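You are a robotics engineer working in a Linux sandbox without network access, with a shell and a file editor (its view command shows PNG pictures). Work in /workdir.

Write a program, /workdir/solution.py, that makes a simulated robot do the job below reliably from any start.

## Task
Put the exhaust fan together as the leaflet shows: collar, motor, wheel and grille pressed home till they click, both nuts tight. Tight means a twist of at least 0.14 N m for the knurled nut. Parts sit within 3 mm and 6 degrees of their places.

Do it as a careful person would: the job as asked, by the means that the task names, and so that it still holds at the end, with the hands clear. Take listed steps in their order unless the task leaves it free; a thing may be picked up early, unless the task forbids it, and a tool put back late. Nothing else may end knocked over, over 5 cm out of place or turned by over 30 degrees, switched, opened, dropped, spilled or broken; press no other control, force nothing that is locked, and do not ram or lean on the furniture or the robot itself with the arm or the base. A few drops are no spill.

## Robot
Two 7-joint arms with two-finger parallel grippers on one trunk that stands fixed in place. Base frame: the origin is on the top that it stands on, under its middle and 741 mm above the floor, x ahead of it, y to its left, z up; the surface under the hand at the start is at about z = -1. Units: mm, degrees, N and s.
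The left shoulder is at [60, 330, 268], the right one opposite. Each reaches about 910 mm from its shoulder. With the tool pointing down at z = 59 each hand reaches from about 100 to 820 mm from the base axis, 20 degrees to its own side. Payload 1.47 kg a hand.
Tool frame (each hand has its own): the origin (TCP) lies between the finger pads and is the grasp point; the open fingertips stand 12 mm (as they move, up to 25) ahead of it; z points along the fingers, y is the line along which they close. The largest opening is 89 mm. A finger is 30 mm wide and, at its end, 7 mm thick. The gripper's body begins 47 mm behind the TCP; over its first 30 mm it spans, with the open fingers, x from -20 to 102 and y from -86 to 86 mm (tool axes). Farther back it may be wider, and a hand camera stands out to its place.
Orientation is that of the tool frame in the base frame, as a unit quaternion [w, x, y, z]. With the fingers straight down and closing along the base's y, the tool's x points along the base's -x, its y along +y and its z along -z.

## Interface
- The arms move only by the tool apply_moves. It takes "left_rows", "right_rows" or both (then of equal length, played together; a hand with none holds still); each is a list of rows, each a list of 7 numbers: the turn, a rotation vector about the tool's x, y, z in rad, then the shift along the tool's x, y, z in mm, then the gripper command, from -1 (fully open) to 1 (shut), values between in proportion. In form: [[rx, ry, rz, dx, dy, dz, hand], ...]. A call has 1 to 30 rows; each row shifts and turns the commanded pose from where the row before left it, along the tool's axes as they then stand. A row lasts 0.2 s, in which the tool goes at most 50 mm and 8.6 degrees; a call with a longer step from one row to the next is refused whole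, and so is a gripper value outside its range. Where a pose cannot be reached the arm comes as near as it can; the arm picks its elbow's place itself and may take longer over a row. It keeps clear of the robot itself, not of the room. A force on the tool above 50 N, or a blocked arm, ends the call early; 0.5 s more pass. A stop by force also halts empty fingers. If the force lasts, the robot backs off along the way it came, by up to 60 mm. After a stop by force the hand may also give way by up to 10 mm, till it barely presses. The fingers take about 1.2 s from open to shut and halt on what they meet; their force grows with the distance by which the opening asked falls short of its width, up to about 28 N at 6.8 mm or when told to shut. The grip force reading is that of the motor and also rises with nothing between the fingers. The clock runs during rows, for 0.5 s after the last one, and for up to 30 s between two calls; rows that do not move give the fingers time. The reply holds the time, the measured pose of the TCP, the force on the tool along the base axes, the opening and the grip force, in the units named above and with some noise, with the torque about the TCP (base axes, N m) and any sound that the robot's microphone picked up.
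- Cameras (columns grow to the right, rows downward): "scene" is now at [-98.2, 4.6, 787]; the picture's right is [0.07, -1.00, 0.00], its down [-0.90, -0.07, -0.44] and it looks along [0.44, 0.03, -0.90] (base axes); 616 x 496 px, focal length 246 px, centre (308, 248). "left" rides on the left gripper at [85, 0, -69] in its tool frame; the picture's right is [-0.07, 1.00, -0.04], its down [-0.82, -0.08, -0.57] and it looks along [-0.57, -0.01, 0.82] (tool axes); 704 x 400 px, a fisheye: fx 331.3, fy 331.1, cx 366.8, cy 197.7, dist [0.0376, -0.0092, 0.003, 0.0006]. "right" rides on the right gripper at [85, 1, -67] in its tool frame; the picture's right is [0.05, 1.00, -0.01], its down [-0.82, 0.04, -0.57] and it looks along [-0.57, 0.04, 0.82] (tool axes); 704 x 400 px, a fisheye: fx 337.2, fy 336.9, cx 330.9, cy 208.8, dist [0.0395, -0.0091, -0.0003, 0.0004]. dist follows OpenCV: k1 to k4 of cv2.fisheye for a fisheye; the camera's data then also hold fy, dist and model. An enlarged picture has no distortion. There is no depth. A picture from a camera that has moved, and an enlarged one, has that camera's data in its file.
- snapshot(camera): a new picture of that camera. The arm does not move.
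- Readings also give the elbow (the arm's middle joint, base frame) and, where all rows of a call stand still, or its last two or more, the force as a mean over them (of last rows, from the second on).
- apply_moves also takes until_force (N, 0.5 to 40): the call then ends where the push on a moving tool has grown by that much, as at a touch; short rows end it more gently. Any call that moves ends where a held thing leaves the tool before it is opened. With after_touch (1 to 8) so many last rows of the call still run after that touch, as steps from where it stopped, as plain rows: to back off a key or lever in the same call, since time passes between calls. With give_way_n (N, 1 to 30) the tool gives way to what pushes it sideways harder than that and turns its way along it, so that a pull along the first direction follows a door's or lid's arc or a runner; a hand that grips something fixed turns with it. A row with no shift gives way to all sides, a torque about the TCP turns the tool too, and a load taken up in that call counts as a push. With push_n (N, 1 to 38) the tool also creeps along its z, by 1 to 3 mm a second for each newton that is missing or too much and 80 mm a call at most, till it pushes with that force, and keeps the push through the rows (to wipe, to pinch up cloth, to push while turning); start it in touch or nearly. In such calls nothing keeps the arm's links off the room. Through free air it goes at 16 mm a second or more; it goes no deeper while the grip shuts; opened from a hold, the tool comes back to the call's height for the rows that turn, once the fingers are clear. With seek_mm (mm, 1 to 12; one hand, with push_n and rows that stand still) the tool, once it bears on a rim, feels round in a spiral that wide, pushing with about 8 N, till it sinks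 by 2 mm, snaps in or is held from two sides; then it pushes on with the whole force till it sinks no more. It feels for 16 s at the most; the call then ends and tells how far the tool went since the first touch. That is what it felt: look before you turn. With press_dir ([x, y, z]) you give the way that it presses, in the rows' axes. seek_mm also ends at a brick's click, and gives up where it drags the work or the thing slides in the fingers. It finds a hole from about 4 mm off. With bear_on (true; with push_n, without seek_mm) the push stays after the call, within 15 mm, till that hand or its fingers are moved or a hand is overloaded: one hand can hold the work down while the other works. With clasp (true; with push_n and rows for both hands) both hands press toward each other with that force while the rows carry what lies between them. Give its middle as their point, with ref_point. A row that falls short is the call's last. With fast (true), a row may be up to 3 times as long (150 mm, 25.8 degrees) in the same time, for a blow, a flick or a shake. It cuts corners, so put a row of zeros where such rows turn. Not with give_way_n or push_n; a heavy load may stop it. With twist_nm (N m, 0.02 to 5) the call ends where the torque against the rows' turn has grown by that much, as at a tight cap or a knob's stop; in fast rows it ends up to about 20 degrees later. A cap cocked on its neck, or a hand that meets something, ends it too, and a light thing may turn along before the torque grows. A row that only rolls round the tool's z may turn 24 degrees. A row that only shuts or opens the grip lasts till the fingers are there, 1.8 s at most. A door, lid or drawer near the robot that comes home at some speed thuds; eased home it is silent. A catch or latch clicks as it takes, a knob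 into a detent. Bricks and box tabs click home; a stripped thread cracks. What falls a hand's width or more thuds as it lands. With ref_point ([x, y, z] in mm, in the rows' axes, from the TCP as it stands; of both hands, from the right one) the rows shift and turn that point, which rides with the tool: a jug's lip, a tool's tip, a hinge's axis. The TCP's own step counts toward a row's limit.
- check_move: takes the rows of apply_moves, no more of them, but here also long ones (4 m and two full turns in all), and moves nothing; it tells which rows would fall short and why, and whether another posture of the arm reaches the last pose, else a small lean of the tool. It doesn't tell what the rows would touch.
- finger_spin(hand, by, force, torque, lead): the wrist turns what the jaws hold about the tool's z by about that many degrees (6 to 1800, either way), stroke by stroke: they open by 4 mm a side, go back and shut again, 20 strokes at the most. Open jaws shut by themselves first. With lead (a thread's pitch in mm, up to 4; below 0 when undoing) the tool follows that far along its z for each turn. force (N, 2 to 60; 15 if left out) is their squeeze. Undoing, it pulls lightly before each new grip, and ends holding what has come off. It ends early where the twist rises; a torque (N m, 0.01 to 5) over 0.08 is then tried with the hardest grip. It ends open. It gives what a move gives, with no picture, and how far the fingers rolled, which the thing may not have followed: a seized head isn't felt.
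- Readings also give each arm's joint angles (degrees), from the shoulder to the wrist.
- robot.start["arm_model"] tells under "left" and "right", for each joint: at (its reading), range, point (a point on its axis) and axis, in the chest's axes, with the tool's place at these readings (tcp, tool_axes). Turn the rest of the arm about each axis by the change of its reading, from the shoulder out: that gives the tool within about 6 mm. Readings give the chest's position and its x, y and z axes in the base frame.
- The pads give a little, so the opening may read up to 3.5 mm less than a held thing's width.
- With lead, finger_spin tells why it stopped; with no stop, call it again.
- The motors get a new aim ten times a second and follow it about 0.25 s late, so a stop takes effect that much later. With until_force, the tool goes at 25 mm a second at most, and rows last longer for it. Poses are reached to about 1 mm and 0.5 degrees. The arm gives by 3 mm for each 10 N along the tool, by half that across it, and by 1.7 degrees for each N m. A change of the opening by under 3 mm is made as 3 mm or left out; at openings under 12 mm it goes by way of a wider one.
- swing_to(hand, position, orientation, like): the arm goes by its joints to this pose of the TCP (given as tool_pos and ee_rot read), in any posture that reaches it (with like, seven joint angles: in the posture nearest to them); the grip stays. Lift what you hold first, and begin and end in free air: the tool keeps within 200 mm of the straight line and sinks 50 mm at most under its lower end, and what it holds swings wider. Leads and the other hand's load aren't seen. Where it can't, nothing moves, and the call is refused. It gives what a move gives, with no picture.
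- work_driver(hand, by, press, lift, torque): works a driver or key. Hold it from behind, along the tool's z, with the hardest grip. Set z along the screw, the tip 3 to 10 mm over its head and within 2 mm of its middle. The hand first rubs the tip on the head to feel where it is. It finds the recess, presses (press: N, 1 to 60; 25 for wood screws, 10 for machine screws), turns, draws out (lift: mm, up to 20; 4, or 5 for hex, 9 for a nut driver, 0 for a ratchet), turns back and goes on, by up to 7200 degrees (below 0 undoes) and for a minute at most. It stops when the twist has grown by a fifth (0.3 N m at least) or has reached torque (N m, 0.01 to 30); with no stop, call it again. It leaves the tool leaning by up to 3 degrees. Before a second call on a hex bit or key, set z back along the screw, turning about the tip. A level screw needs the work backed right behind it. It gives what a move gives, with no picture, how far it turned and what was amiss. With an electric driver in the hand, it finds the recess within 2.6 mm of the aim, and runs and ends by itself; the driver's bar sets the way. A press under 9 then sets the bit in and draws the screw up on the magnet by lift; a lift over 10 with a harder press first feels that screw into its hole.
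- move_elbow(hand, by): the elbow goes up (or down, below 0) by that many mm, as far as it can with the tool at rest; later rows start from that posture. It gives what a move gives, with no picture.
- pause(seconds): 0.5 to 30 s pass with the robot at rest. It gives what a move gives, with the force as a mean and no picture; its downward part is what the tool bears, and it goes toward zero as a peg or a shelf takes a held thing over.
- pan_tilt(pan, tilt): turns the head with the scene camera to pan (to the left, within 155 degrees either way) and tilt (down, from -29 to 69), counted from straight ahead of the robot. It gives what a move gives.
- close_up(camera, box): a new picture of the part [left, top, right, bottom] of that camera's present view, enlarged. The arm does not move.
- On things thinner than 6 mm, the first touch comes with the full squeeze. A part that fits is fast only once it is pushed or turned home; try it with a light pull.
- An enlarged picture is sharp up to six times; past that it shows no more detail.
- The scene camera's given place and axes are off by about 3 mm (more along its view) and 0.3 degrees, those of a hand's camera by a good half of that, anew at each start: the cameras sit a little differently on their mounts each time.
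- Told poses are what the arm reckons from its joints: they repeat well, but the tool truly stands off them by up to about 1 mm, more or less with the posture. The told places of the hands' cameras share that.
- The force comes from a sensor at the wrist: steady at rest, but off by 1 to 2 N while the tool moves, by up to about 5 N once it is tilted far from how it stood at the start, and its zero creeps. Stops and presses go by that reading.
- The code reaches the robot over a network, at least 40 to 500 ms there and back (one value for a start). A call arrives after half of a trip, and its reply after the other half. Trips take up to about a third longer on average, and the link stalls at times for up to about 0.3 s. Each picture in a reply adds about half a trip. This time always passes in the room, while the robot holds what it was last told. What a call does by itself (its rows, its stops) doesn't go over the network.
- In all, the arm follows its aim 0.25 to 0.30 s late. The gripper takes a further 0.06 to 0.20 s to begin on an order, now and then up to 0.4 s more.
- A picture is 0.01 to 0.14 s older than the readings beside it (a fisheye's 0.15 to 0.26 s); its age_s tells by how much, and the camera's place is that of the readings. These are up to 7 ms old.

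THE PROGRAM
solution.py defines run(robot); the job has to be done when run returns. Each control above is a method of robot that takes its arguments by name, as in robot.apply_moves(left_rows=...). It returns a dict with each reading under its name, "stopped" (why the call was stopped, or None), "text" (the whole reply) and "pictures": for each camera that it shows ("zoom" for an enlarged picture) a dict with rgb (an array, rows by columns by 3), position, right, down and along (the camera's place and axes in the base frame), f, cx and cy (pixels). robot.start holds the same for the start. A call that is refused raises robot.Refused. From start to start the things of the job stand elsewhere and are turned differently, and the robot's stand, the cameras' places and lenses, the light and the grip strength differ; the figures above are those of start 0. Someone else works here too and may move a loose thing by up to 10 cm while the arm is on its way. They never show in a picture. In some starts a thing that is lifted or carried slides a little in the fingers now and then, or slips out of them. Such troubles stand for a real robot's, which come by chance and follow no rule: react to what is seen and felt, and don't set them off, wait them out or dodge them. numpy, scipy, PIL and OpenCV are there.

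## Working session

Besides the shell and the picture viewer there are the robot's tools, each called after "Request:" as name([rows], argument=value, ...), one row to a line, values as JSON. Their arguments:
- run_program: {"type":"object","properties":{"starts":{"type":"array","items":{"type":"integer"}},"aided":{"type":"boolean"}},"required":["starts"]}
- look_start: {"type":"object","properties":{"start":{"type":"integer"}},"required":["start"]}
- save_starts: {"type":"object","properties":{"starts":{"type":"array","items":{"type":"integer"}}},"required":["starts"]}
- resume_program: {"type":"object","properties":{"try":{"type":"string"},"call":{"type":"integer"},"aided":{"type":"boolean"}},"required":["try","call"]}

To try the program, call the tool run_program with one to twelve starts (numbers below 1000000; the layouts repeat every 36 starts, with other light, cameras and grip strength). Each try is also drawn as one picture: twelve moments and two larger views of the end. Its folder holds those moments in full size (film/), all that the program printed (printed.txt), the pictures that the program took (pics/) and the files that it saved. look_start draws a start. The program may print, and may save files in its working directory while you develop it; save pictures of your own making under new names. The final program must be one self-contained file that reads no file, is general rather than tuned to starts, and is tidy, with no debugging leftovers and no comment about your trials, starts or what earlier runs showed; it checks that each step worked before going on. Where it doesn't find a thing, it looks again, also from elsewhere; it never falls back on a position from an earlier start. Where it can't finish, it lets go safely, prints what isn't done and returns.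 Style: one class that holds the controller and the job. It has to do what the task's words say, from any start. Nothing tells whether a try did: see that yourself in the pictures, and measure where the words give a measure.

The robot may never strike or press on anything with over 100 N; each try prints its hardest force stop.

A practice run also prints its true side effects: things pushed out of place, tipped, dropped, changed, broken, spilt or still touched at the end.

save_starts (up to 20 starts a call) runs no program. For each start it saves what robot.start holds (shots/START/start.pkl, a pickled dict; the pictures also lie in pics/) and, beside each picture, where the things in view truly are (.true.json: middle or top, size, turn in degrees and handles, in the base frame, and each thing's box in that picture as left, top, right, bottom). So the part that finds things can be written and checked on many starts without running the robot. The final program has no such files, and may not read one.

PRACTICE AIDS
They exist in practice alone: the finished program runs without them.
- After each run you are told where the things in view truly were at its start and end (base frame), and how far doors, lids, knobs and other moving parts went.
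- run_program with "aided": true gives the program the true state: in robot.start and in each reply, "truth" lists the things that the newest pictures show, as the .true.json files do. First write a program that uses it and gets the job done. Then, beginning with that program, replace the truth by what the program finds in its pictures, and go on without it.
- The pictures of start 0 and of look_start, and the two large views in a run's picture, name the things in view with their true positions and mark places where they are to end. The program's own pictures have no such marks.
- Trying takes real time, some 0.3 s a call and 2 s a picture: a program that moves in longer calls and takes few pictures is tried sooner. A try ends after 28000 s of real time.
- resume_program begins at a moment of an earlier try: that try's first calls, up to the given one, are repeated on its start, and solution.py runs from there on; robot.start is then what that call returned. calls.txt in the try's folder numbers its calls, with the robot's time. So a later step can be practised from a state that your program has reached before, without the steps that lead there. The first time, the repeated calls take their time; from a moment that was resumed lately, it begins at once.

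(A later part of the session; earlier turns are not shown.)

View /workdir/v/a.png

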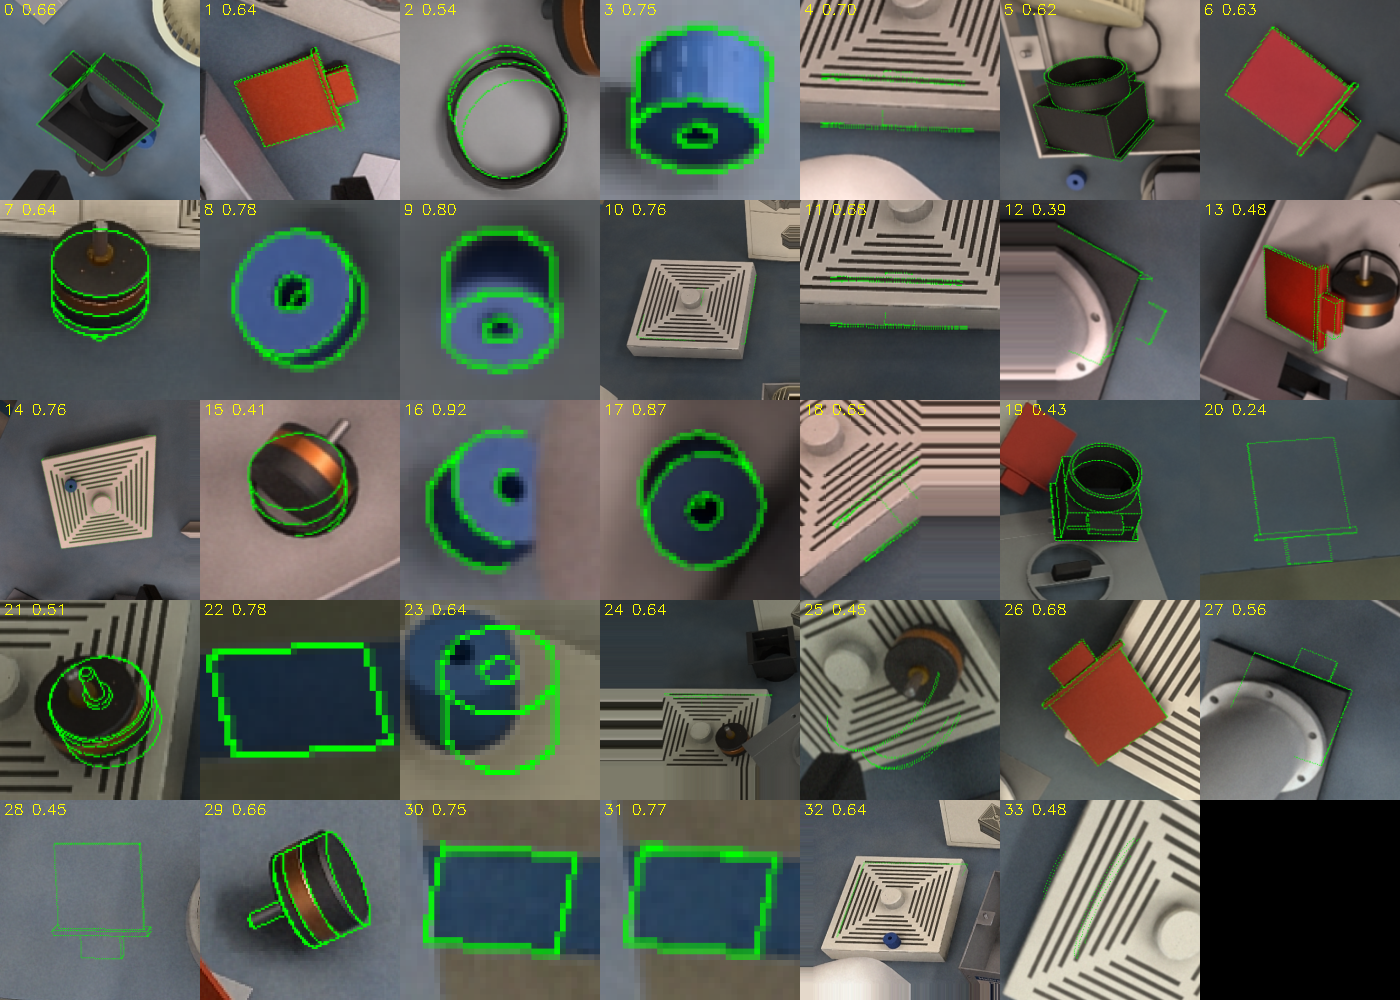

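```bash
cd /workdir && wc -l src/* dev/* && cat build.sh lg
```

```text
   215 src/a_geometry.py
   149 src/b_parts.py
   351 src/c_vision.py
   206 src/d_arm.py
   859 src/e_job.py
     4 src/f_run.py
   109 dev/base0.py
    11 dev/cases.py
    55 dev/dev.py
    18 dev/ed.py
  1780 dev/lib.py
     7 dev/m1.py
    34 dev/m2.py
    26 dev/m3.py
    26 dev/m4.py
    25 dev/m5.py
    11 dev/m6.py
    61 dev/measure.py
    44 dev/offline.py
     6 dev/t1.py
     7 dev/t2.py
    15 dev/t3.py
    11 dev/t4.py
    13 dev/t5.py
    28 dev/t6.py
    12 dev/t7.py
    17 dev/t8.py
    29 dev/t_arm.py
    14 dev/t_mat.py
    24 dev/t_plan.py
    35 dev/t_survey.py
    16 dev/x1.py
    19 dev/x2.py
    10 dev/x3.py
     6 dev/x4.py
    46 dev/x5.py
     8 dev/x6.py
    34 dev/x7.py
  4341 total
#!/bin/bash
# build.sh            -> final;  build.sh tail.py [state.pkl] -> dev
cd /workdir
if [ -z "$1" ]; then cat src/[a-f]_*.py | python3 dev/strip.py > solution.py; exit; fi
cat src/[a-e]_*.py dev/dev.py > solution.py
if [ -n "$2" ]; then echo "SAVED = '$(base64 -w0 $2)'" >> solution.py; fi
cat $1 >> solution.py
python3 -m py_compile solution.py
#!/bin/bash
# lg run [width]: filtered log
cat runs/$1/log.txt | sed -E "s/stops so far: [0-9]+, the hardest at [0-9]+ N//; s/, 'press_dir[^]]*]//; s/\{'until_force': ([0-9]*)\}/uf\1/; s/  */ /g; s/ $//; s/ T\[[^]]*]//; s/stopped in row [0-9]+ \([a-z]+ hand\): //" | grep -vE "^[0-9]+ [0-9.]+ (swing|apply) .* w[-0-9./]+$" | grep -v "pause .*0.5}$" | grep -v "uf15$\|uf6$" | uniq | cut -c1-${2:-150}
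```

```bash
cd /workdir && cat src/a_geometry.py src/b_parts.py
```

```text
"""Assembles the exhaust fan: collar, flap, motor, wheel, inlet plate, two nuts, grille.

Lengths are in mm, angles in degrees, poses are 4 x 4 matrices in the base frame.
"""
import contextlib
import functools
import itertools
from types import SimpleNamespace

import cv2
import numpy as np
from scipy.optimize import least_squares
from scipy.spatial.transform import Rotation

UP = np.array([0.0, 0.0, 1.0])


# ---------------------------------------------------------------- poses

def shift(x=0.0, y=0.0, z=0.0):
    pose = np.eye(4)
    pose[:3, 3] = x, y, z
    return pose


def turn(axis, degrees):
    i = 'xyz'.index(axis)
    j, k = (i + 1) % 3, (i + 2) % 3
    pose = np.eye(4)
    pose[j, j] = pose[k, k] = np.cos(np.radians(degrees))
    pose[k, j] = np.sin(np.radians(degrees))
    pose[j, k] = -pose[k, j]
    return pose


def inverse(pose):
    back = np.eye(4)
    back[:3, :3] = pose[:3, :3].T
    back[:3, 3] = -pose[:3, :3].T @ pose[:3, 3]
    return back


def apply(pose, points):
    return np.asarray(points, float) @ pose[:3, :3].T + pose[:3, 3]


def from_step(step):
    """The pose of a step (shift x, y, z, then rotation vector in degrees)."""
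    pose = shift(*step[:3])
    pose[:3, :3] = Rotation.from_rotvec(step[3:], degrees=True).as_matrix()
    return pose


def to_step(pose):
    return np.r_[pose[:3, 3], Rotation.from_matrix(pose[:3, :3]).as_rotvec(degrees=True)]


def apart(a, b):
    """Distance and angle between two poses."""
    step = to_step(inverse(a) @ b)
    return norm(step[:3]), norm(step[3:])


def between(a, b, share):
    return a @ from_step(share * to_step(inverse(a) @ b))


def raised(pose, by=70.0):
    return shift(z=by) @ pose


def drawn_back(pose, by=70.0):
    return pose @ shift(z=-by)


def norm(vectors):
    return np.linalg.norm(vectors, axis=-1)


def unit(vectors):
    return vectors / norm(vectors)[..., None]


def heading(vector):
    return np.degrees(np.arctan2(vector[1], vector[0]))


def wrap(degrees):
    return (degrees + 180.0) % 360.0 - 180.0


def lean(axis):
    """Angle between an axis and the vertical."""
    return np.degrees(np.arccos(np.clip(axis[2], -1, 1)))


# ---------------------------------------------------------------- shapes

def box(x, y, z):
    """A block; each extent is (from, to), or one number for as much to either side."""
    low, high = np.array([e if np.ndim(e) else (-e, e) for e in (x, y, z)], float).T
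    return SimpleNamespace(low=np.minimum(low, high), high=np.maximum(low, high), axis=None)


def tube(outer, span, inner=0.0, at=(0.0, 0.0), axis=2):
    """A cylinder or tube along one of the part's axes."""
    across = [i for i in range(3) if i != axis]
    low, high = np.zeros(3), np.zeros(3)
    low[across], high[across] = np.subtract(at, outer), np.add(at, outer)
    low[axis], high[axis] = span
    return SimpleNamespace(low=low, high=high, axis=axis, across=across, at=np.array(at, float),
                           outer=outer, inner=inner)


def moved(solid, offset):
    twin = SimpleNamespace(**{**vars(solid), 'low': solid.low + offset, 'high': solid.high + offset})
    if solid.axis is not None:
        twin.at = solid.at + offset[solid.across]
    return twin


def distance(solids, points):
    """Signed distance from each point to the nearest of the solids."""
    nearest = np.full(points.shape[:-1], np.inf)
    for s in solids:
        out = np.maximum(s.low - points, points - s.high)
        if s.axis is not None:
            radius = norm(points[..., s.across] - s.at)
            wall = np.maximum(radius - s.outer, s.inner - radius) if s.inner else radius - s.outer
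            out = np.stack([out[..., s.axis], wall], -1)
        nearest = np.minimum(nearest, norm(np.maximum(out, 0)) + np.minimum(out.max(-1), 0))
    return nearest


def hidden(solids, points, eye, skin=0.12):
    """Which points have one of the solids between them and the eye."""
    ray = eye - points
    ray = np.where(np.abs(ray) < 1e-9, 1e-9, ray)
    blocked = np.zeros(len(points), bool)

    def in_circle(s, radius):
        start, way = points[:, s.across] - s.at, ray[:, s.across]
        a, b, c = (way * way).sum(1), (start * way).sum(1), (start * start).sum(1) - radius ** 2
        root = np.sqrt(np.maximum(b * b - a * c, 0))
        return (-b - root) / a, (-b + root) / a

    for s in solids:
        if (s.high - s.low).min() <= 2 * skin:
            continue
        a, b = (s.low + skin - points) / ray, (s.high - skin - points) / ray
        enter, leave = np.maximum(np.minimum(a, b).max(1), 0), np.minimum(np.maximum(a, b).min(1), 1)
        solid = True
        if s.axis is not None:
            a, b = in_circle(s, s.outer - skin)
            enter, leave = np.maximum(enter, a), np.minimum(leave, b)
            if s.inner:
                a, b = in_circle(s, s.inner + skin)
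                solid = (enter < a) | (leave > b)
        blocked |= (leave > enter) & solid
    return blocked


def creases(solids, spacing):
    """Points on the edges of a body and the edges' directions there."""
    points, along, sideways, drawn = [], [], [], []
    axes = np.eye(3)

    def add(p, direction, side, flat):
        points.append(p)
        along.append(np.broadcast_to(direction, p.shape))
        sideways.append(np.broadcast_to(side, p.shape))
        drawn.append(np.full(len(p), flat))

    for s in solids:
        size = s.high - s.low
        if s.axis is None:
            for i in np.flatnonzero(size >= spacing):
                j, k = (i + 1) % 3, (i + 2) % 3
                count = int(size[i] / spacing)
                for u, v in itertools.product({s.low[j], s.high[j]}, {s.low[k], s.high[k]}):
                    run = s.low[i] + (np.arange(count) + 0.5) / count * size[i]
                    add(np.outer(run, axes[i]) + u * axes[j] + v * axes[k], axes[i], axes[j], size.min() == 0)
            continue
        u, v = axes[s.across]
        for radius, level in itertools.product({s.inner, s.outer} - {0}, {s.low[s.axis], s.high[s.axis]}):
            angle = np.linspace(0, 2 * np.pi, max(16, int(2 * np.pi * radius / spacing)), endpoint=False)[:, None]
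            radial = np.cos(angle) * u + np.sin(angle) * v
            add(radius * radial + s.at @ [u, v] + level * axes[s.axis], np.cross(axes[s.axis], radial), radial,
                size.min() == 0)
    points, along, sideways, drawn = map(np.concatenate, (points, along, sideways, drawn))
    third = np.cross(along, sideways)
    filled = sum(distance(solids, points + 0.2 * (a * sideways + b * third)) < 0
                 for a in (-1, 1) for b in (-1, 1))
    real = drawn | (filled % 2 == 1)
    return points[real], along[real]


def outlines(solids, eye, spacing):
    """Points on the lines where round solids turn away from the eye, and their directions."""
    points, along = [np.zeros((0, 3))], [np.zeros((0, 3))]
    for s in solids:
        if s.axis is None:
            continue
        toward = eye[s.across] - s.at
        count = int((s.high - s.low)[s.axis] / spacing)
        if norm(toward) <= s.outer or count < 2:
            continue
        for side in (-1, 1):
            angle = np.arctan2(toward[1], toward[0]) + side * np.arccos(s.outer / norm(toward))
            line = np.zeros((count, 3))
            line[:, s.across] = s.at + s.outer * np.array([np.cos(angle), np.sin(angle)])
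            line[:, s.axis] = np.linspace(s.low[s.axis], s.high[s.axis], 2 * count + 1)[1::2]
            points.append(line)
            along.append(np.tile(np.eye(3)[s.axis], (count, 1)))
    return np.concatenate(points), np.concatenate(along)


# ---------------------------------------------------------------- the things of the job

def skin_points(solids, spacing):
    """Points all over the outside of the solids."""
    clouds = []
    for s in solids:
        ticks = [np.linspace(a, b, int(np.ceil((b - a) / spacing)) + 1) for a, b in zip(s.low, s.high)]
        grid = np.stack(np.meshgrid(*ticks), -1).reshape(-1, 3)
        grid = grid[((grid == s.low) | (grid == s.high)).any(1)]
        if s.axis is not None:
            radial = grid[:, s.across] - s.at
            grid[:, s.across] = s.at + radial * s.outer / np.maximum(norm(radial), s.outer)[:, None]
        clouds.append(grid)
    return np.concatenate(clouds)


def shape(solids, spacing, repeat=360, rests=(), marks=(), hull=None, light=(-9, 9), warmth=(-9, 9)):
    """What a thing looks like and how it can lie.

    repeat is the turn about z after which it looks the same (0: round), rests are its other ways of
    lying, hull is the room it takes, light and warmth bound its log brightness and log red-to-blue
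    ratio against the mat.
    """
    hull = hull or solids
    skin = skin_points(hull, 6 * spacing)
    standing = []
    for rest in (np.eye(4), *rests):
        low, high = apply(rest, skin).min(0), apply(rest, skin).max(0)
        standing.append(shift(*-(low + high)[:2] / 2, -low[2]) @ rest)
    points, along = creases([*solids, *marks], spacing)
    middle = (skin.min(0) + skin.max(0)) / 2
    return SimpleNamespace(solids=solids, hull=hull, skin=skin, points=points, along=along, spacing=spacing,
                           repeat=repeat, rests=standing, middle=middle, radius=norm(skin - middle).max(),
                           light=light, warmth=warmth)


SIDES = (-1, 1)
STUD = 79.0
SHAPES = {
    'housing': shape(
        [box(95, 95, (0, 3)), box((-95, -92), 95, (0, 95)), box((92, 95), 32, (0, 12)), box((92, 95), 32, (72, 95)),
         box((95, 103.5), 49, (0, 2.5)), tube(30.7, (3, 13), 27.3)]
        + [solid for s in SIDES for solid in (
            box(92, (92 * s, 95 * s), (0, 95)), box((92, 95), (32 * s, 95 * s), (0, 95)),
            box((95, 103.5), (45.7 * s, 49.1 * s), (0, 59)), box((100.2, 103.5), (40.5 * s, 45.7 * s), (0, 59)),
            box((68.2 * s, 92 * s), 12.9, (92, 95)), tube(3, (95, 106.5), at=(STUD * s, 0)))],
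        3.0, light=(-1.0, 1.2), warmth=(0.0, 0.8)),
    'collar': shape(
        [box((0, 19.6), 38.9, (0, 78)), box((24.4, 46), 38.9, (0, 78)), box((19.6, 24.4), 34.8, (0, 4)),
         box((38.2, 45.8), 17.9, (78, 99.7)), tube(37.9, (46, 68), 34.3, at=(0, 39), axis=0)]
        + [solid for s in SIDES for solid in (
            box((19.6, 24.4), (34.8 * s, 38.9 * s), (0, 78)), box((0, 3.8), (38.9 * s, 45 * s), (0, 78)))],
        1.5, rests=[turn('y', -90), turn('y', 90), turn('y', -150)] + [turn('y', 6) @ turn('x', 90 * s) for s in SIDES],
        light=(-3, -0.1), warmth=(-0.1, 0.7)),
    'flap': shape(
        [box(1.5, 34, (0, 66)), box(4.8, 37.8, (66.2, 69.8)), box(3.8, 15.8, (69.8, 87.8))],
        1.5, 180, rests=[turn('y', 87)], warmth=(0.6, 9)),
    'block': shape(
        [box(24.8, 39.8, (0, 8))] + [box((2.3 * s, 14 * s), 39.8, (8, 35.6)) for s in SIDES],
        2.0, 180, warmth=(0.4, 9)),
    'motor': shape(
        [tube(26.5, (0, 29)), tube(7, (30, 34)), tube(4, (34, 54.5))],
        1.0, 0, rests=[turn('y', 90), turn('y', 131)],
        marks=[tube(radius, (z, z)) for radius, z in ((26.8, 13.6), (26.8, 23.7), (25.6, 30), (2.5, 56))],
        light=(-2.5, 0.5), warmth=(0.05, 2.5)),
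    'wheel': shape(
        [tube(56, (0, 2)), tube(56, (37, 40), 47), tube(12, (2, 45.5))],
        2.0, 0, rests=[turn('y', 90), turn('y', 172)], hull=[tube(56, (0, 2)), tube(56, (0, 40), 45), tube(12, (2, 46))],
        light=(-0.7, 1.5), warmth=(0.15, 1.2)),
    'plate': shape(
        [box(95, 95, (0, 2)), tube(45.8, (2, 7), 41.6), box(8, 44, (2, 7)), box(6.7, 19.7, (7, 22.4))],
        2.5, 180, marks=[tube(3.85, (2, 2), at=(STUD * s, 0)) for s in SIDES],
        light=(-0.4, 1.5), warmth=(0.03, 0.8)),
    'nut': shape(
        [tube(11.5, (0, 17), 3.3)],
        0.8, 0, rests=[turn('y', 90)], warmth=(-9, -0.22)),
    'grille': shape(
        [box(99.8, 99.8, (0, 38)), tube(18, (38, 55))],
        3.0, 90, marks=[louvre for s in SIDES for c in range(32, 87, 9) for louvre in (
            box((c * s - 2, c * s + 2), c - 7, (38, 38)), box(c - 7, (c * s - 2, c * s + 2), (38, 38)))],
        light=(-0.2, 1.8), warmth=(0.03, 0.9)),
    'leaflet': shape(
        [box(210, (0, 297), (-4, 0))],
        6.0, rests=[turn('x', 60)],
        marks=[box(202, (v, v), (0, 0)) for v in (8, 95, 181, 268)] + [box(0, (8, 268), (0, 0))]
        + [box((101 * s, 101 * s), (95, 268), (0, 0)) for s in SIDES],
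        light=(-0.2, 1.8), warmth=(0.03, 0.9)),
}
LEAFLET_STAND = [box(212, (-2, 196), (0, 8))] + [box(212, (25 * i, 160), (0, 44 * i)) for i in range(1, 7)]


def shape_of(name):
    return SHAPES[name.split()[0]]


@functools.cache
def assembly(fitted):
    """The housing with the parts that are in it, each given as (name, place)."""
    housing = SHAPES['housing']
    added = [moved(solid, np.array(place)) for name, place in fitted for solid in shape_of(name).solids]
    return shape(housing.solids + added, housing.spacing, light=housing.light, warmth=housing.warmth)


def likenesses(part, step):
    """The turns that leave a part looking the same."""
    return np.array([turn('z', angle) for angle in range(0, 360, part.repeat or step)])


def seat(places, entry, loose, clear, top, clicks=False):
    """Where a part goes in the housing.

    Counted up from its place, it enters its guide at entry, comes to rest by itself at loose and may pass
    sideways at clear. top is its spot to press on.
    """
    return SimpleNamespace(places=places, entry=entry, loose=loose, clear=clear, top=top, clicks=clicks)


NUT_SEAT = seat([(STUD * s, 0, 97) for s in SIDES], 10, 6, 40, (0, 0, 17))
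SEATS = {
    'collar': seat([(95.7, 0, 2.5)], 57.5, 3, 115, (18.7, 0, 78), clicks=True),
    'flap': seat([(117.7, 0, 14.3)], 66, 0, 105, (0, 0, 88)),
    'motor': seat([(0, 0, 3.3)], 10, 2, 120, (0, 0, 56), clicks=True),
    'wheel': seat([(0, 0, 38)], 21, 2, 85, (0, 0, 46), clicks=True),
    'plate': seat([(0, 0, 95)], 12, 0, 35, (0, 0, 23)),
    'nut 1': NUT_SEAT,
    'nut 2': NUT_SEAT,
    'grille': seat([(0, 0, 89.5)], 7.5, 1.5, 50, (0, 0, 56), clicks=True),
}


def handle(point, width, axis='z', angles=(0,)):
    """A place to grip: the jaws close through the point, along the part's y turned by one of the angles."""
    return SimpleNamespace(frames=[shift(*point) @ turn(axis, angle) for angle in angles], width=width)


# The first handle of a part holds it best.
HANDLES = {
    'collar': [handle((42, 0, 93), 7.6, angles=(90, 270)), handle((31, 0, 56), 77.8, angles=(0, 180)),
               handle((26, 0, 22), 77.8, angles=(0, 180)), handle((60, 0, 39), 75.8, 'x', (45, 135, 225, 315))]
    + [handle((14, 24 * s, 39), 78, 'x', (90, 270)) for s in SIDES],
    'flap': [handle((0, 0, 81), 7.6, angles=(90,)), handle((0, 0, 80), 31.6), handle((0, 0, 68), 75.6)],
    'motor': [handle((0, 0, 48), 8), handle((0, 0, 20), 53)],
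    'wheel': [handle((0, 0, 38), 24)],
    'plate': [handle((0, 0, 17.5), 13.4, angles=(90,)), handle((0, 0, 17.5), 39.4)],
    'nut': [handle((0, 0, 11), 23)],
    'grille': [handle((0, 0, 48.5), 36, angles=range(0, 90, 15))],
}
```

```bash
cd /workdir && cat src/c_vision.py
```

```text
# ---------------------------------------------------------------- pictures

SURE = 0.05


def camera_pose(picture):
    pose = shift(*picture['position'])
    pose[:3, :3] = Rotation.from_matrix(np.array([picture[k] for k in ('right', 'down', 'along')]).T).as_matrix()
    return pose


def lens_pixels(lens, points):
    """Where points, given in a camera's own axes, lie in its plain picture."""
    sideways = np.maximum(norm(points[:, :2]), 1e-9)
    angle = np.minimum(np.arctan2(sideways, points[:, 2]), 1.3)
    if lens.get('model') == 'fisheye':
        radius = angle * np.polyval([*lens['dist'][::-1], 1], angle ** 2)
    else:
        radius = np.tan(angle)
    return np.array([lens['cx'], lens['cy']]) + lens['f'] * points[:, :2] * (radius / sideways)[:, None]


def slopes(image):
    return [cv2.Sobel(image, cv2.CV_32F, *order, scale=1 / 8) for order in ((1, 0), (0, 1))]


def edge_field(dx, dy, faint):
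    """Edge directions as doubled-angle vectors, of length near 1 on edges well above the faint level."""
    xx, yy, xy = (np.einsum('ijk,ijk->ij', a, b) for a, b in ((dx, dx), (dy, dy), (dx, dy)))
    strongest = cv2.dilate(xx + yy, np.ones((3, 3), np.uint8))
    return np.dstack([xx - yy, 2 * xy]) / (strongest + np.float32(faint ** 2))[..., None]


def doubled(normals):
    return np.stack([normals[..., 0] ** 2 - normals[..., 1] ** 2, 2 * normals[..., 0] * normals[..., 1]], -1)


def make_view(picture, mount, robot_bodies):
    """An undistorted picture, made ready for matching."""
    image = cv2.GaussianBlur(16 * np.sqrt(picture['rgb'].astype(np.float32) + 20), (0, 0), 0.9)
    dx, dy = slopes(image)
    faint = max(2.5 * float(np.median(np.hypot(norm(dx[::4, ::4]), norm(dy[::4, ::4])))), 1.2)
    return SimpleNamespace(rgb=picture['rgb'], image=image, dx=dx, dy=dy, faint=min(faint, 4.0),
                           field=edge_field(dx, dy, 1.5 * min(faint, 4.0)), pose=camera_pose(picture) @ mount,
                           f=picture['f'], centre=np.array([picture['cx'], picture['cy']]) - 0.5,
                           size=np.array(image.shape[1::-1]), robot=robot_bodies)


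def project(view, points):
    local = apply(inverse(view.pose), points)
    return view.centre + view.f * local[..., :2] / np.maximum(local[..., 2:], 1.0)


def in_frame(view, pixels, border=3):
    return ((pixels >= border) & (pixels <= view.size - 1 - border)).all(-1)


def sample(image, pixels):
    return cv2.remap(image, pixels.astype(np.float32), None, cv2.INTER_LINEAR, borderMode=cv2.BORDER_REPLICATE)


def in_sight(points, eye, bodies):
    """Which points the eye sees past the bodies, each of them (solids, pose)."""
    seen = np.ones(len(points), bool)
    for solids, pose in bodies if len(points) else ():
        back = inverse(pose)
        seen[seen] = ~hidden(solids, apply(back, points[seen]), apply(back, eye))
    return seen


def facing_edges(part, eye):
    """The edge points and directions that the part turns to an eye, which is given in the part's frame."""
    rims, rims_along = outlines(part.solids, eye, part.spacing)
    points, along = np.r_[part.points, rims], np.r_[part.along, rims_along]
    facing = ~hidden(part.solids, points, eye) & (norm(np.cross(along, eye - points)) > 0.15 * norm(eye - points))
    return points[facing], along[facing]


def seen_edges(part, pose, view, others):
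    """The part's edge points and directions that the view can show, and their share of those facing it."""
    points, along = facing_edges(part, apply(inverse(pose), view.pose[:3, 3]))
    placed = apply(pose, points)
    seen = in_frame(view, project(view, placed))
    seen[seen] = in_sight(placed[seen], view.pose[:3, 3], [*view.robot, *others])
    return points[seen], along[seen], seen.mean()


def edge_pixels(view, pose, frame, points, along):
    """Pixels and normals of edge points, and how the pixels move with a step of the frame."""
    placed = apply(pose, points)
    pixels = project(view, placed)
    tangents = project(view, apply(pose, points + 0.1 * along)) - pixels
    normals = tangents[:, ::-1] * [1, -1] / np.maximum(norm(tangents), 1e-9)[:, None]
    axes = frame[:3, :3].T
    motions = [*axes, *(np.radians(np.cross(axis, placed - frame[:3, 3])) for axis in axes)]
    return pixels, normals, np.stack([project(view, placed + 0.01 * m) - pixels for m in motions], -1) * 100


def edge_offsets(view, pixels, normals, width):
    """How far along the normals the picture's edges lie, and how sure each is, from 0 to 1."""
    steps = np.arange(-int(2.5 * width) - 2, int(2.5 * width) + 3)
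    grid = pixels[:, None] + steps[:, None] * normals[:, None]
    dx, dy = sample(view.dx, grid), sample(view.dy, grid)
    nx, ny = normals.T[:, :, None, None]
    across, lengthwise = norm(dx * nx + dy * ny), norm(dx * ny - dy * nx)[:, 1:-1]
    before, here, after = across[:, :-2], across[:, 1:-1], across[:, 2:]
    peak = (here > before) & (here >= after) & (here > 1.8 * lengthwise)
    offsets = steps[1:-1] + peak * 0.5 * (before - after) / np.minimum(before - 2 * here + after, -1e-6)
    weights = peak * here ** 4 / (here ** 4 + view.faint ** 4) * np.exp(-0.5 * (offsets / width) ** 2)
    return (weights ** 2 * offsets).sum(1) / ((weights ** 2).sum(1) + 1e-12), weights.max(1)


def fit(part, pose, views, spread, others=(), frame=None):
    """Lays the part's edges onto the pictures' edges.

    spread says how far off the pose may be, along and about the frame's axes. The result holds the
    pose, the share of the part in view (seen) and the share of that which met an edge (score).
    """
    frame = shift(*apply(pose, part.middle)) if frame is None else frame
    local, spread, step = inverse(frame) @ pose, np.asarray(spread, float), np.zeros(6)
    random = np.random.default_rng(0)
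    views = [view for view in views if in_frame(view, project(view, apply(pose, part.skin))).any()]

    def sightings():
        found = [(view, view.f / max(apply(inverse(view.pose) @ pose, part.middle)[2], 50),
                  *seen_edges(part, frame @ from_step(step) @ local, view, others)) for view in views]
        return [entry for entry in found if len(entry[2]) >= 12]

    shown = sightings()
    if not shown:
        return SimpleNamespace(pose=pose, score=0.0, seen=0.0)
    stride = max(1, sum(len(entry[2]) for entry in shown) // 200)
    rough = [(view, scale, *edge_pixels(view, pose, frame, points[::stride], along[::stride]))
             for view, scale, points, along, _ in shown]
    effect = np.sqrt(np.concatenate([(motion ** 2).sum(1) / scale ** 2 for _, scale, _, _, motion in rough]).mean(0))
    trials = np.r_[[step], random.uniform(-2, 2, (2000, 6)) * spread]
    for blur in np.geomspace(max(0.4 * (spread * effect).max(), 0.8), 0.5, 5):
        merit = 0.0
        for view, scale, pixels, normals, motion in rough:
            size = 2 * max(1, round(blur * scale)) + 1
            field = cv2.blur(cv2.blur(view.field, (size, size)), (size, size))
            moved = pixels + (trials @ motion.reshape(-1, 6).T).reshape(len(trials), -1, 2)
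            merit = merit + np.einsum('tnk,nk->t', sample(field, moved), doubled(normals))
        best = trials[np.argsort(-merit)[:25]]
        jitter = random.normal(size=(1000, 6)) * np.minimum(0.7 * blur / (effect + 1e-6), 0.5 * spread)
        trials = np.r_[best, np.clip(np.repeat(best, 40, 0) + jitter, -2.2 * spread, 2.2 * spread)]
    step = best[0]
    for widths in ((1.2, 0.8, 0.6), (0.5, 0.4, 0.3, 0.3, 0.45)):
        shown = sightings()
        if not shown:
            return SimpleNamespace(pose=pose, score=0.0, seen=0.0)
        for width in widths:
            now = frame @ from_step(step)
            firmness, pull, sure = np.diag(spread ** -2), -step / spread ** 2, []
            for view, scale, points, along, _ in shown:
                pixels, normals, motion = edge_pixels(view, now @ local, now, points, along)
                window = max(width * scale, 0.6 + 1.2 * width)
                offsets, weights = edge_offsets(view, pixels, normals, window)
                rows = np.einsum('nk,nkj->nj', normals, motion) / (2 * window)
                firmness = firmness + rows.T @ (rows * weights[:, None])
                pull = pull + rows.T @ (weights * offsets) / (2 * window)
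                sure.append(weights)
            step = step + np.linalg.solve(firmness, pull)
    return SimpleNamespace(pose=frame @ from_step(step) @ local, score=float(np.concatenate(sure).mean()),
                           seen=min(1.0, sum(entry[4] for entry in shown)))


def best_fit(part, guesses, views, others=(), frame=None):
    """Fits from one guess (pose, spread) after another till one fits well; a later one has to be clearly better."""
    best = None
    for pose, spread in guesses:
        found = fit(part, pose, views, spread, others, frame)
        if best is None or found.score > best.score + 0.06:
            best = found
        if best.score > 0.7:
            break
    return best


def flat(shifted, turned):
    """The spread of a thing that lies level at a known height."""
    return shifted, shifted, SURE, SURE, SURE, turned


def evidence(part, pose, views, others):
    """How many of the part's edge points the views bear out, less a share of those that they don't."""
    total = 0.0
    for view in views:
        points, along, _ = seen_edges(part, pose, view, others)
        if len(points):
            pixels, normals, _ = edge_pixels(view, pose, pose, points, along)
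            total += (edge_offsets(view, pixels, normals, 1.5)[1] - 0.3).sum()
    return total


def tones(view):
    """Log brightness and log red-to-blue ratio of each pixel, counted from those of the blue mat."""
    if not hasattr(view, 'tones'):
        logs = np.log(cv2.blur(view.rgb, (3, 3)).astype(np.float32) + 10)
        both = np.dstack([logs.mean(2), logs[..., 0] - logs[..., 2]])
        some = both[::8, ::8].reshape(-1, 2)
        view.tones = both - np.median(some[some[:, 1] <= np.percentile(some[:, 1], 20)], axis=0)
    return view.tones


def coloured(part, values):
    light, warmth = np.moveaxis(values, -1, 0)
    return (part.light[0] < light) & (light < part.light[1]) & (part.warmth[0] < warmth) & (warmth < part.warmth[1])


def colour_share(part, pose, views, others=()):
    """How much of the part's face has the part's colour in the views."""
    middle = apply(pose, part.middle)
    points, values = middle + 0.85 * (apply(pose, part.skin) - middle), [np.zeros((0, 2))]
    for view in views:
        shown = points[in_frame(view, project(view, points))]
        shown = shown[in_sight(shown, view.pose[:3, 3], others and [*view.robot, *others])]
        if len(shown):
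            values.append(sample(tones(view), project(view, shown)[None])[0])
    values = np.concatenate(values)
    return coloured(part, values).sum() / max(len(values), 10)


def mat_points(view):
    """Points of the table's plane at which the view shows the blue mat that the robot stands on."""
    ticks = np.arange(-1400.0, 1400.0, 10.0)
    grid = np.stack(np.meshgrid(ticks, ticks, [0.0]), -1)[:, :, 0]
    pixels = project(view, grid)
    shown = in_frame(view, pixels)
    light, warmth = (t.reshape(shown.shape) for t in tones(sample(cv2.blur(view.rgb, (3, 3)), pixels)))
    near = norm(grid) < 350
    bluest = near & (warmth <= np.percentile(warmth[near], 25))
    alike = (np.abs(warmth - np.median(warmth[bluest])) < 0.11) & (np.abs(light - np.median(light[bluest])) < 0.4)
    patches = cv2.morphologyEx((shown & alike).astype(np.uint8), cv2.MORPH_OPEN, np.ones((5, 5), np.uint8))
    _, labels, sizes, _ = cv2.connectedComponentsWithStats(patches)
    patches[sizes[labels, cv2.CC_STAT_AREA] < 200] = 0
    groups = cv2.connectedComponents(cv2.dilate(patches, np.ones((31, 31), np.uint8)))[1]
    return grid[(patches > 0) & (groups == np.median(groups[bluest]))][:, :2].astype(np.float32)


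def make_plan(views, table, low, high, cell=1.25):
    """The edges of views that were all taken from one place, as seen from above on the table's plane."""
    eye = views[0].pose[:3, 3]
    grid = np.stack(np.meshgrid(np.arange(low[0], high[0], cell), np.arange(low[1], high[1], cell), [table]), -1)
    field = np.zeros((*grid.shape[:2], 2), np.float32)
    for view in views:
        pixels = project(view, grid[:, :, 0])
        covered = in_frame(view, pixels)
        coarser = max(cell * view.f / (eye[2] - table), 1.0)
        image = cv2.GaussianBlur(view.image, (0, 0), 0.35 * coarser)
        field[covered] = edge_field(*slopes(sample(image, pixels)), 1.5 * view.faint * np.sqrt(coarser))[covered]
    return SimpleNamespace(views=views, field=field, eye=eye, table=table, low=np.array(low, float),
                           high=np.array(high, float), cell=cell)


def blank_out(plan, points):
    """Takes the edges of a known thing, given by points on its skin, out of the plan."""
    rays = points - plan.eye
    cells = (plan.eye[:2] + rays[:, :2] * (plan.table - plan.eye[2]) / np.minimum(rays[:, 2:], -1) - plan.low) / plan.cell
    cv2.fillConvexPoly(plan.field, cv2.convexHull(np.clip(cells, -9000, 9000).astype(np.int32)), 0)


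def likely_poses(part, rest, plan, count=150):
    """The poses on the table at which the part's level edges meet the plan's edges best."""
    points, along = apply(rest, part.points), part.along @ rest[:3, :3].T
    eyes = [apply(inverse(rest) @ turn('z', a), [400, 0, 800]) for a in range(20, 360, 90)]
    use = (np.abs(along[:, 2]) < 0.1) & (sum(~hidden(part.solids, part.points, eye) for eye in eyes) >= 3)
    points, directions = points[use], -doubled(along[use, :2])
    levels = np.round(points[:, 2] / 8)
    extent = norm(points[:, :2]).max()
    cell = float(np.clip(extent / 18, 1.5, 7))
    half = int(extent / cell) + 2
    size = tuple(int(n) for n in (plan.high - plan.low) / cell)
    smooth = cv2.GaussianBlur(plan.field, (0, 0), 0.6 * cell / plan.cell)
    layers = []
    for level in np.unique(levels):
        if np.mean(levels == level) > 0.04:
            grow = (plan.eye[2] - plan.table) / (plan.eye[2] - plan.table - points[levels == level, 2].mean())
            corner = plan.eye[:2] + grow * (plan.low - half * cell - plan.eye[:2]) - plan.low
            layers.append((levels == level, cv2.warpAffine(
                smooth, np.c_[np.eye(2) * grow * cell, corner] / plan.cell, (size[0] + 2 * half, size[1] + 2 * half),
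                flags=cv2.INTER_LINEAR | cv2.WARP_INVERSE_MAP)))
    repeat = part.repeat if rest[2, 2] > 0.99 else 360
    best, best_yaw = np.full(size[::-1], -np.inf, np.float32), np.zeros(size[::-1], np.float32)
    for yaw in np.linspace(0, repeat, int(np.radians(repeat) * extent / (1.8 * cell)) + 1, endpoint=False):
        column, row = np.round(apply(turn('z', yaw), points)[:, :2] / cell).astype(int).T + half
        turned = directions @ turn('z', 2 * yaw)[:2, :2].T
        merit = 0.0
        for chosen, layer in layers:
            pattern = np.zeros((2 * half + 1, 2 * half + 1, 2), np.float32)
            np.add.at(pattern, (row[chosen], column[chosen]), turned[chosen])
            merit = merit + cv2.matchTemplate(layer, pattern, cv2.TM_CCORR)
        best_yaw[merit > best] = yaw
        best = np.maximum(best, merit)
    rows, columns = np.nonzero((best == cv2.dilate(best, np.ones((7, 7), np.uint8))) & (best > 0.03 * len(points)))
    order = np.argsort(-best[rows, columns])[:count]
    return [shift(*(plan.low + cell * np.array([c, r])), plan.table) @ turn('z', best_yaw[r, c]) @ rest
            for r, c in zip(rows[order], columns[order])]


CELLS = 12


@functools.cache
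def aspects(name):
    """Turns of a part from all sides, each with the pattern of edges that it then shows to an eye on the z axis."""
    part, turns, patterns = shape_of(name), [], []
    rolls = np.array([turn('z', roll) for roll in range(0, 360, 12)])
    for slant in range(0, 181, 12):
        for spin in np.linspace(0, part.repeat, int(part.repeat / 13 * np.sin(np.radians(slant))) + 1, endpoint=False):
            facing = turn('y', slant) @ turn('z', spin) @ shift(*-part.middle)
            points, along = facing_edges(part, apply(inverse(facing), (0, 0, 550)))
            placed, ways = carried(rolls @ facing, points), carried(rolls @ facing, along + part.middle)[..., :2]
            cells = np.round(placed[..., :2] / (1 - placed[..., 2:] / 550) / part.radius * (CELLS - 1)).astype(int) + CELLS
            pattern = np.zeros((len(rolls), 2 * CELLS + 1, 2 * CELLS + 1, 2), np.float32)
            np.add.at(pattern, (np.arange(len(rolls))[:, None], cells[..., 1], cells[..., 0]),
                      doubled(ways[..., ::-1]) / (norm(ways)[..., None] + 0.05))
            turns.append(rolls @ facing)
            patterns.append(pattern.reshape(len(rolls), -1) / norm(pattern.reshape(len(rolls), -1))[:, None])
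    return np.concatenate(turns), np.concatenate(patterns)


def tumbled_poses(name, view, middles):
    """Poses of any turn near the given middles, with how well the view's edges around the part's colour bear them out."""
    part, eye = shape_of(name), view.pose[:3, 3]
    middles = middles[in_frame(view, project(view, middles))]
    if not len(middles):
        return []
    scale, cell = view.f / np.median(norm(middles - eye)), part.radius / (CELLS - 1)

    def disc(diameter):
        return cv2.getStructuringElement(cv2.MORPH_ELLIPSE, (2 * int(diameter * scale / 2) + 1,) * 2)

    mask = cv2.morphologyEx(coloured(part, tones(view)).astype(np.uint8), cv2.MORPH_OPEN, disc(0 if name == 'grille' else 6))
    cover = cv2.blur(mask.astype(np.float32), disc(part.radius).shape)
    middles = middles[cover[tuple(project(view, middles).astype(int).T[::-1])] > 0.3]
    middles = middles[in_sight(middles, eye, view.robot)]
    field = cv2.GaussianBlur(view.field * cv2.dilate(mask, disc(5))[..., None], (0, 0), 0.7 * cell * scale)
    ticks = cell * np.arange(-CELLS, CELLS + 1)
    grid, (turns, patterns), found = np.stack(np.meshgrid(ticks, ticks, [0.0]), -1).reshape(-1, 3), aspects(name), []
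    for first in range(0, len(middles), 500):
        frames = np.tile(np.eye(4), (len(middles[first:first + 500]), 1, 1))
        frames[:, :3, 3] = middles[first:first + 500]
        toward = unit(eye - frames[:, :3, 3])
        right = unit(view.pose[:3, 0] - toward * (toward @ view.pose[:3, 0])[:, None])
        frames[:, :3, :3] = np.stack([right, np.cross(toward, right), toward], -1)
        merits = sample(field, project(view, carried(frames, grid))).reshape(len(frames), -1) @ patterns.T
        found += zip(merits.max(1), frames @ turns[merits.argmax(1)], frames)
    return found
```

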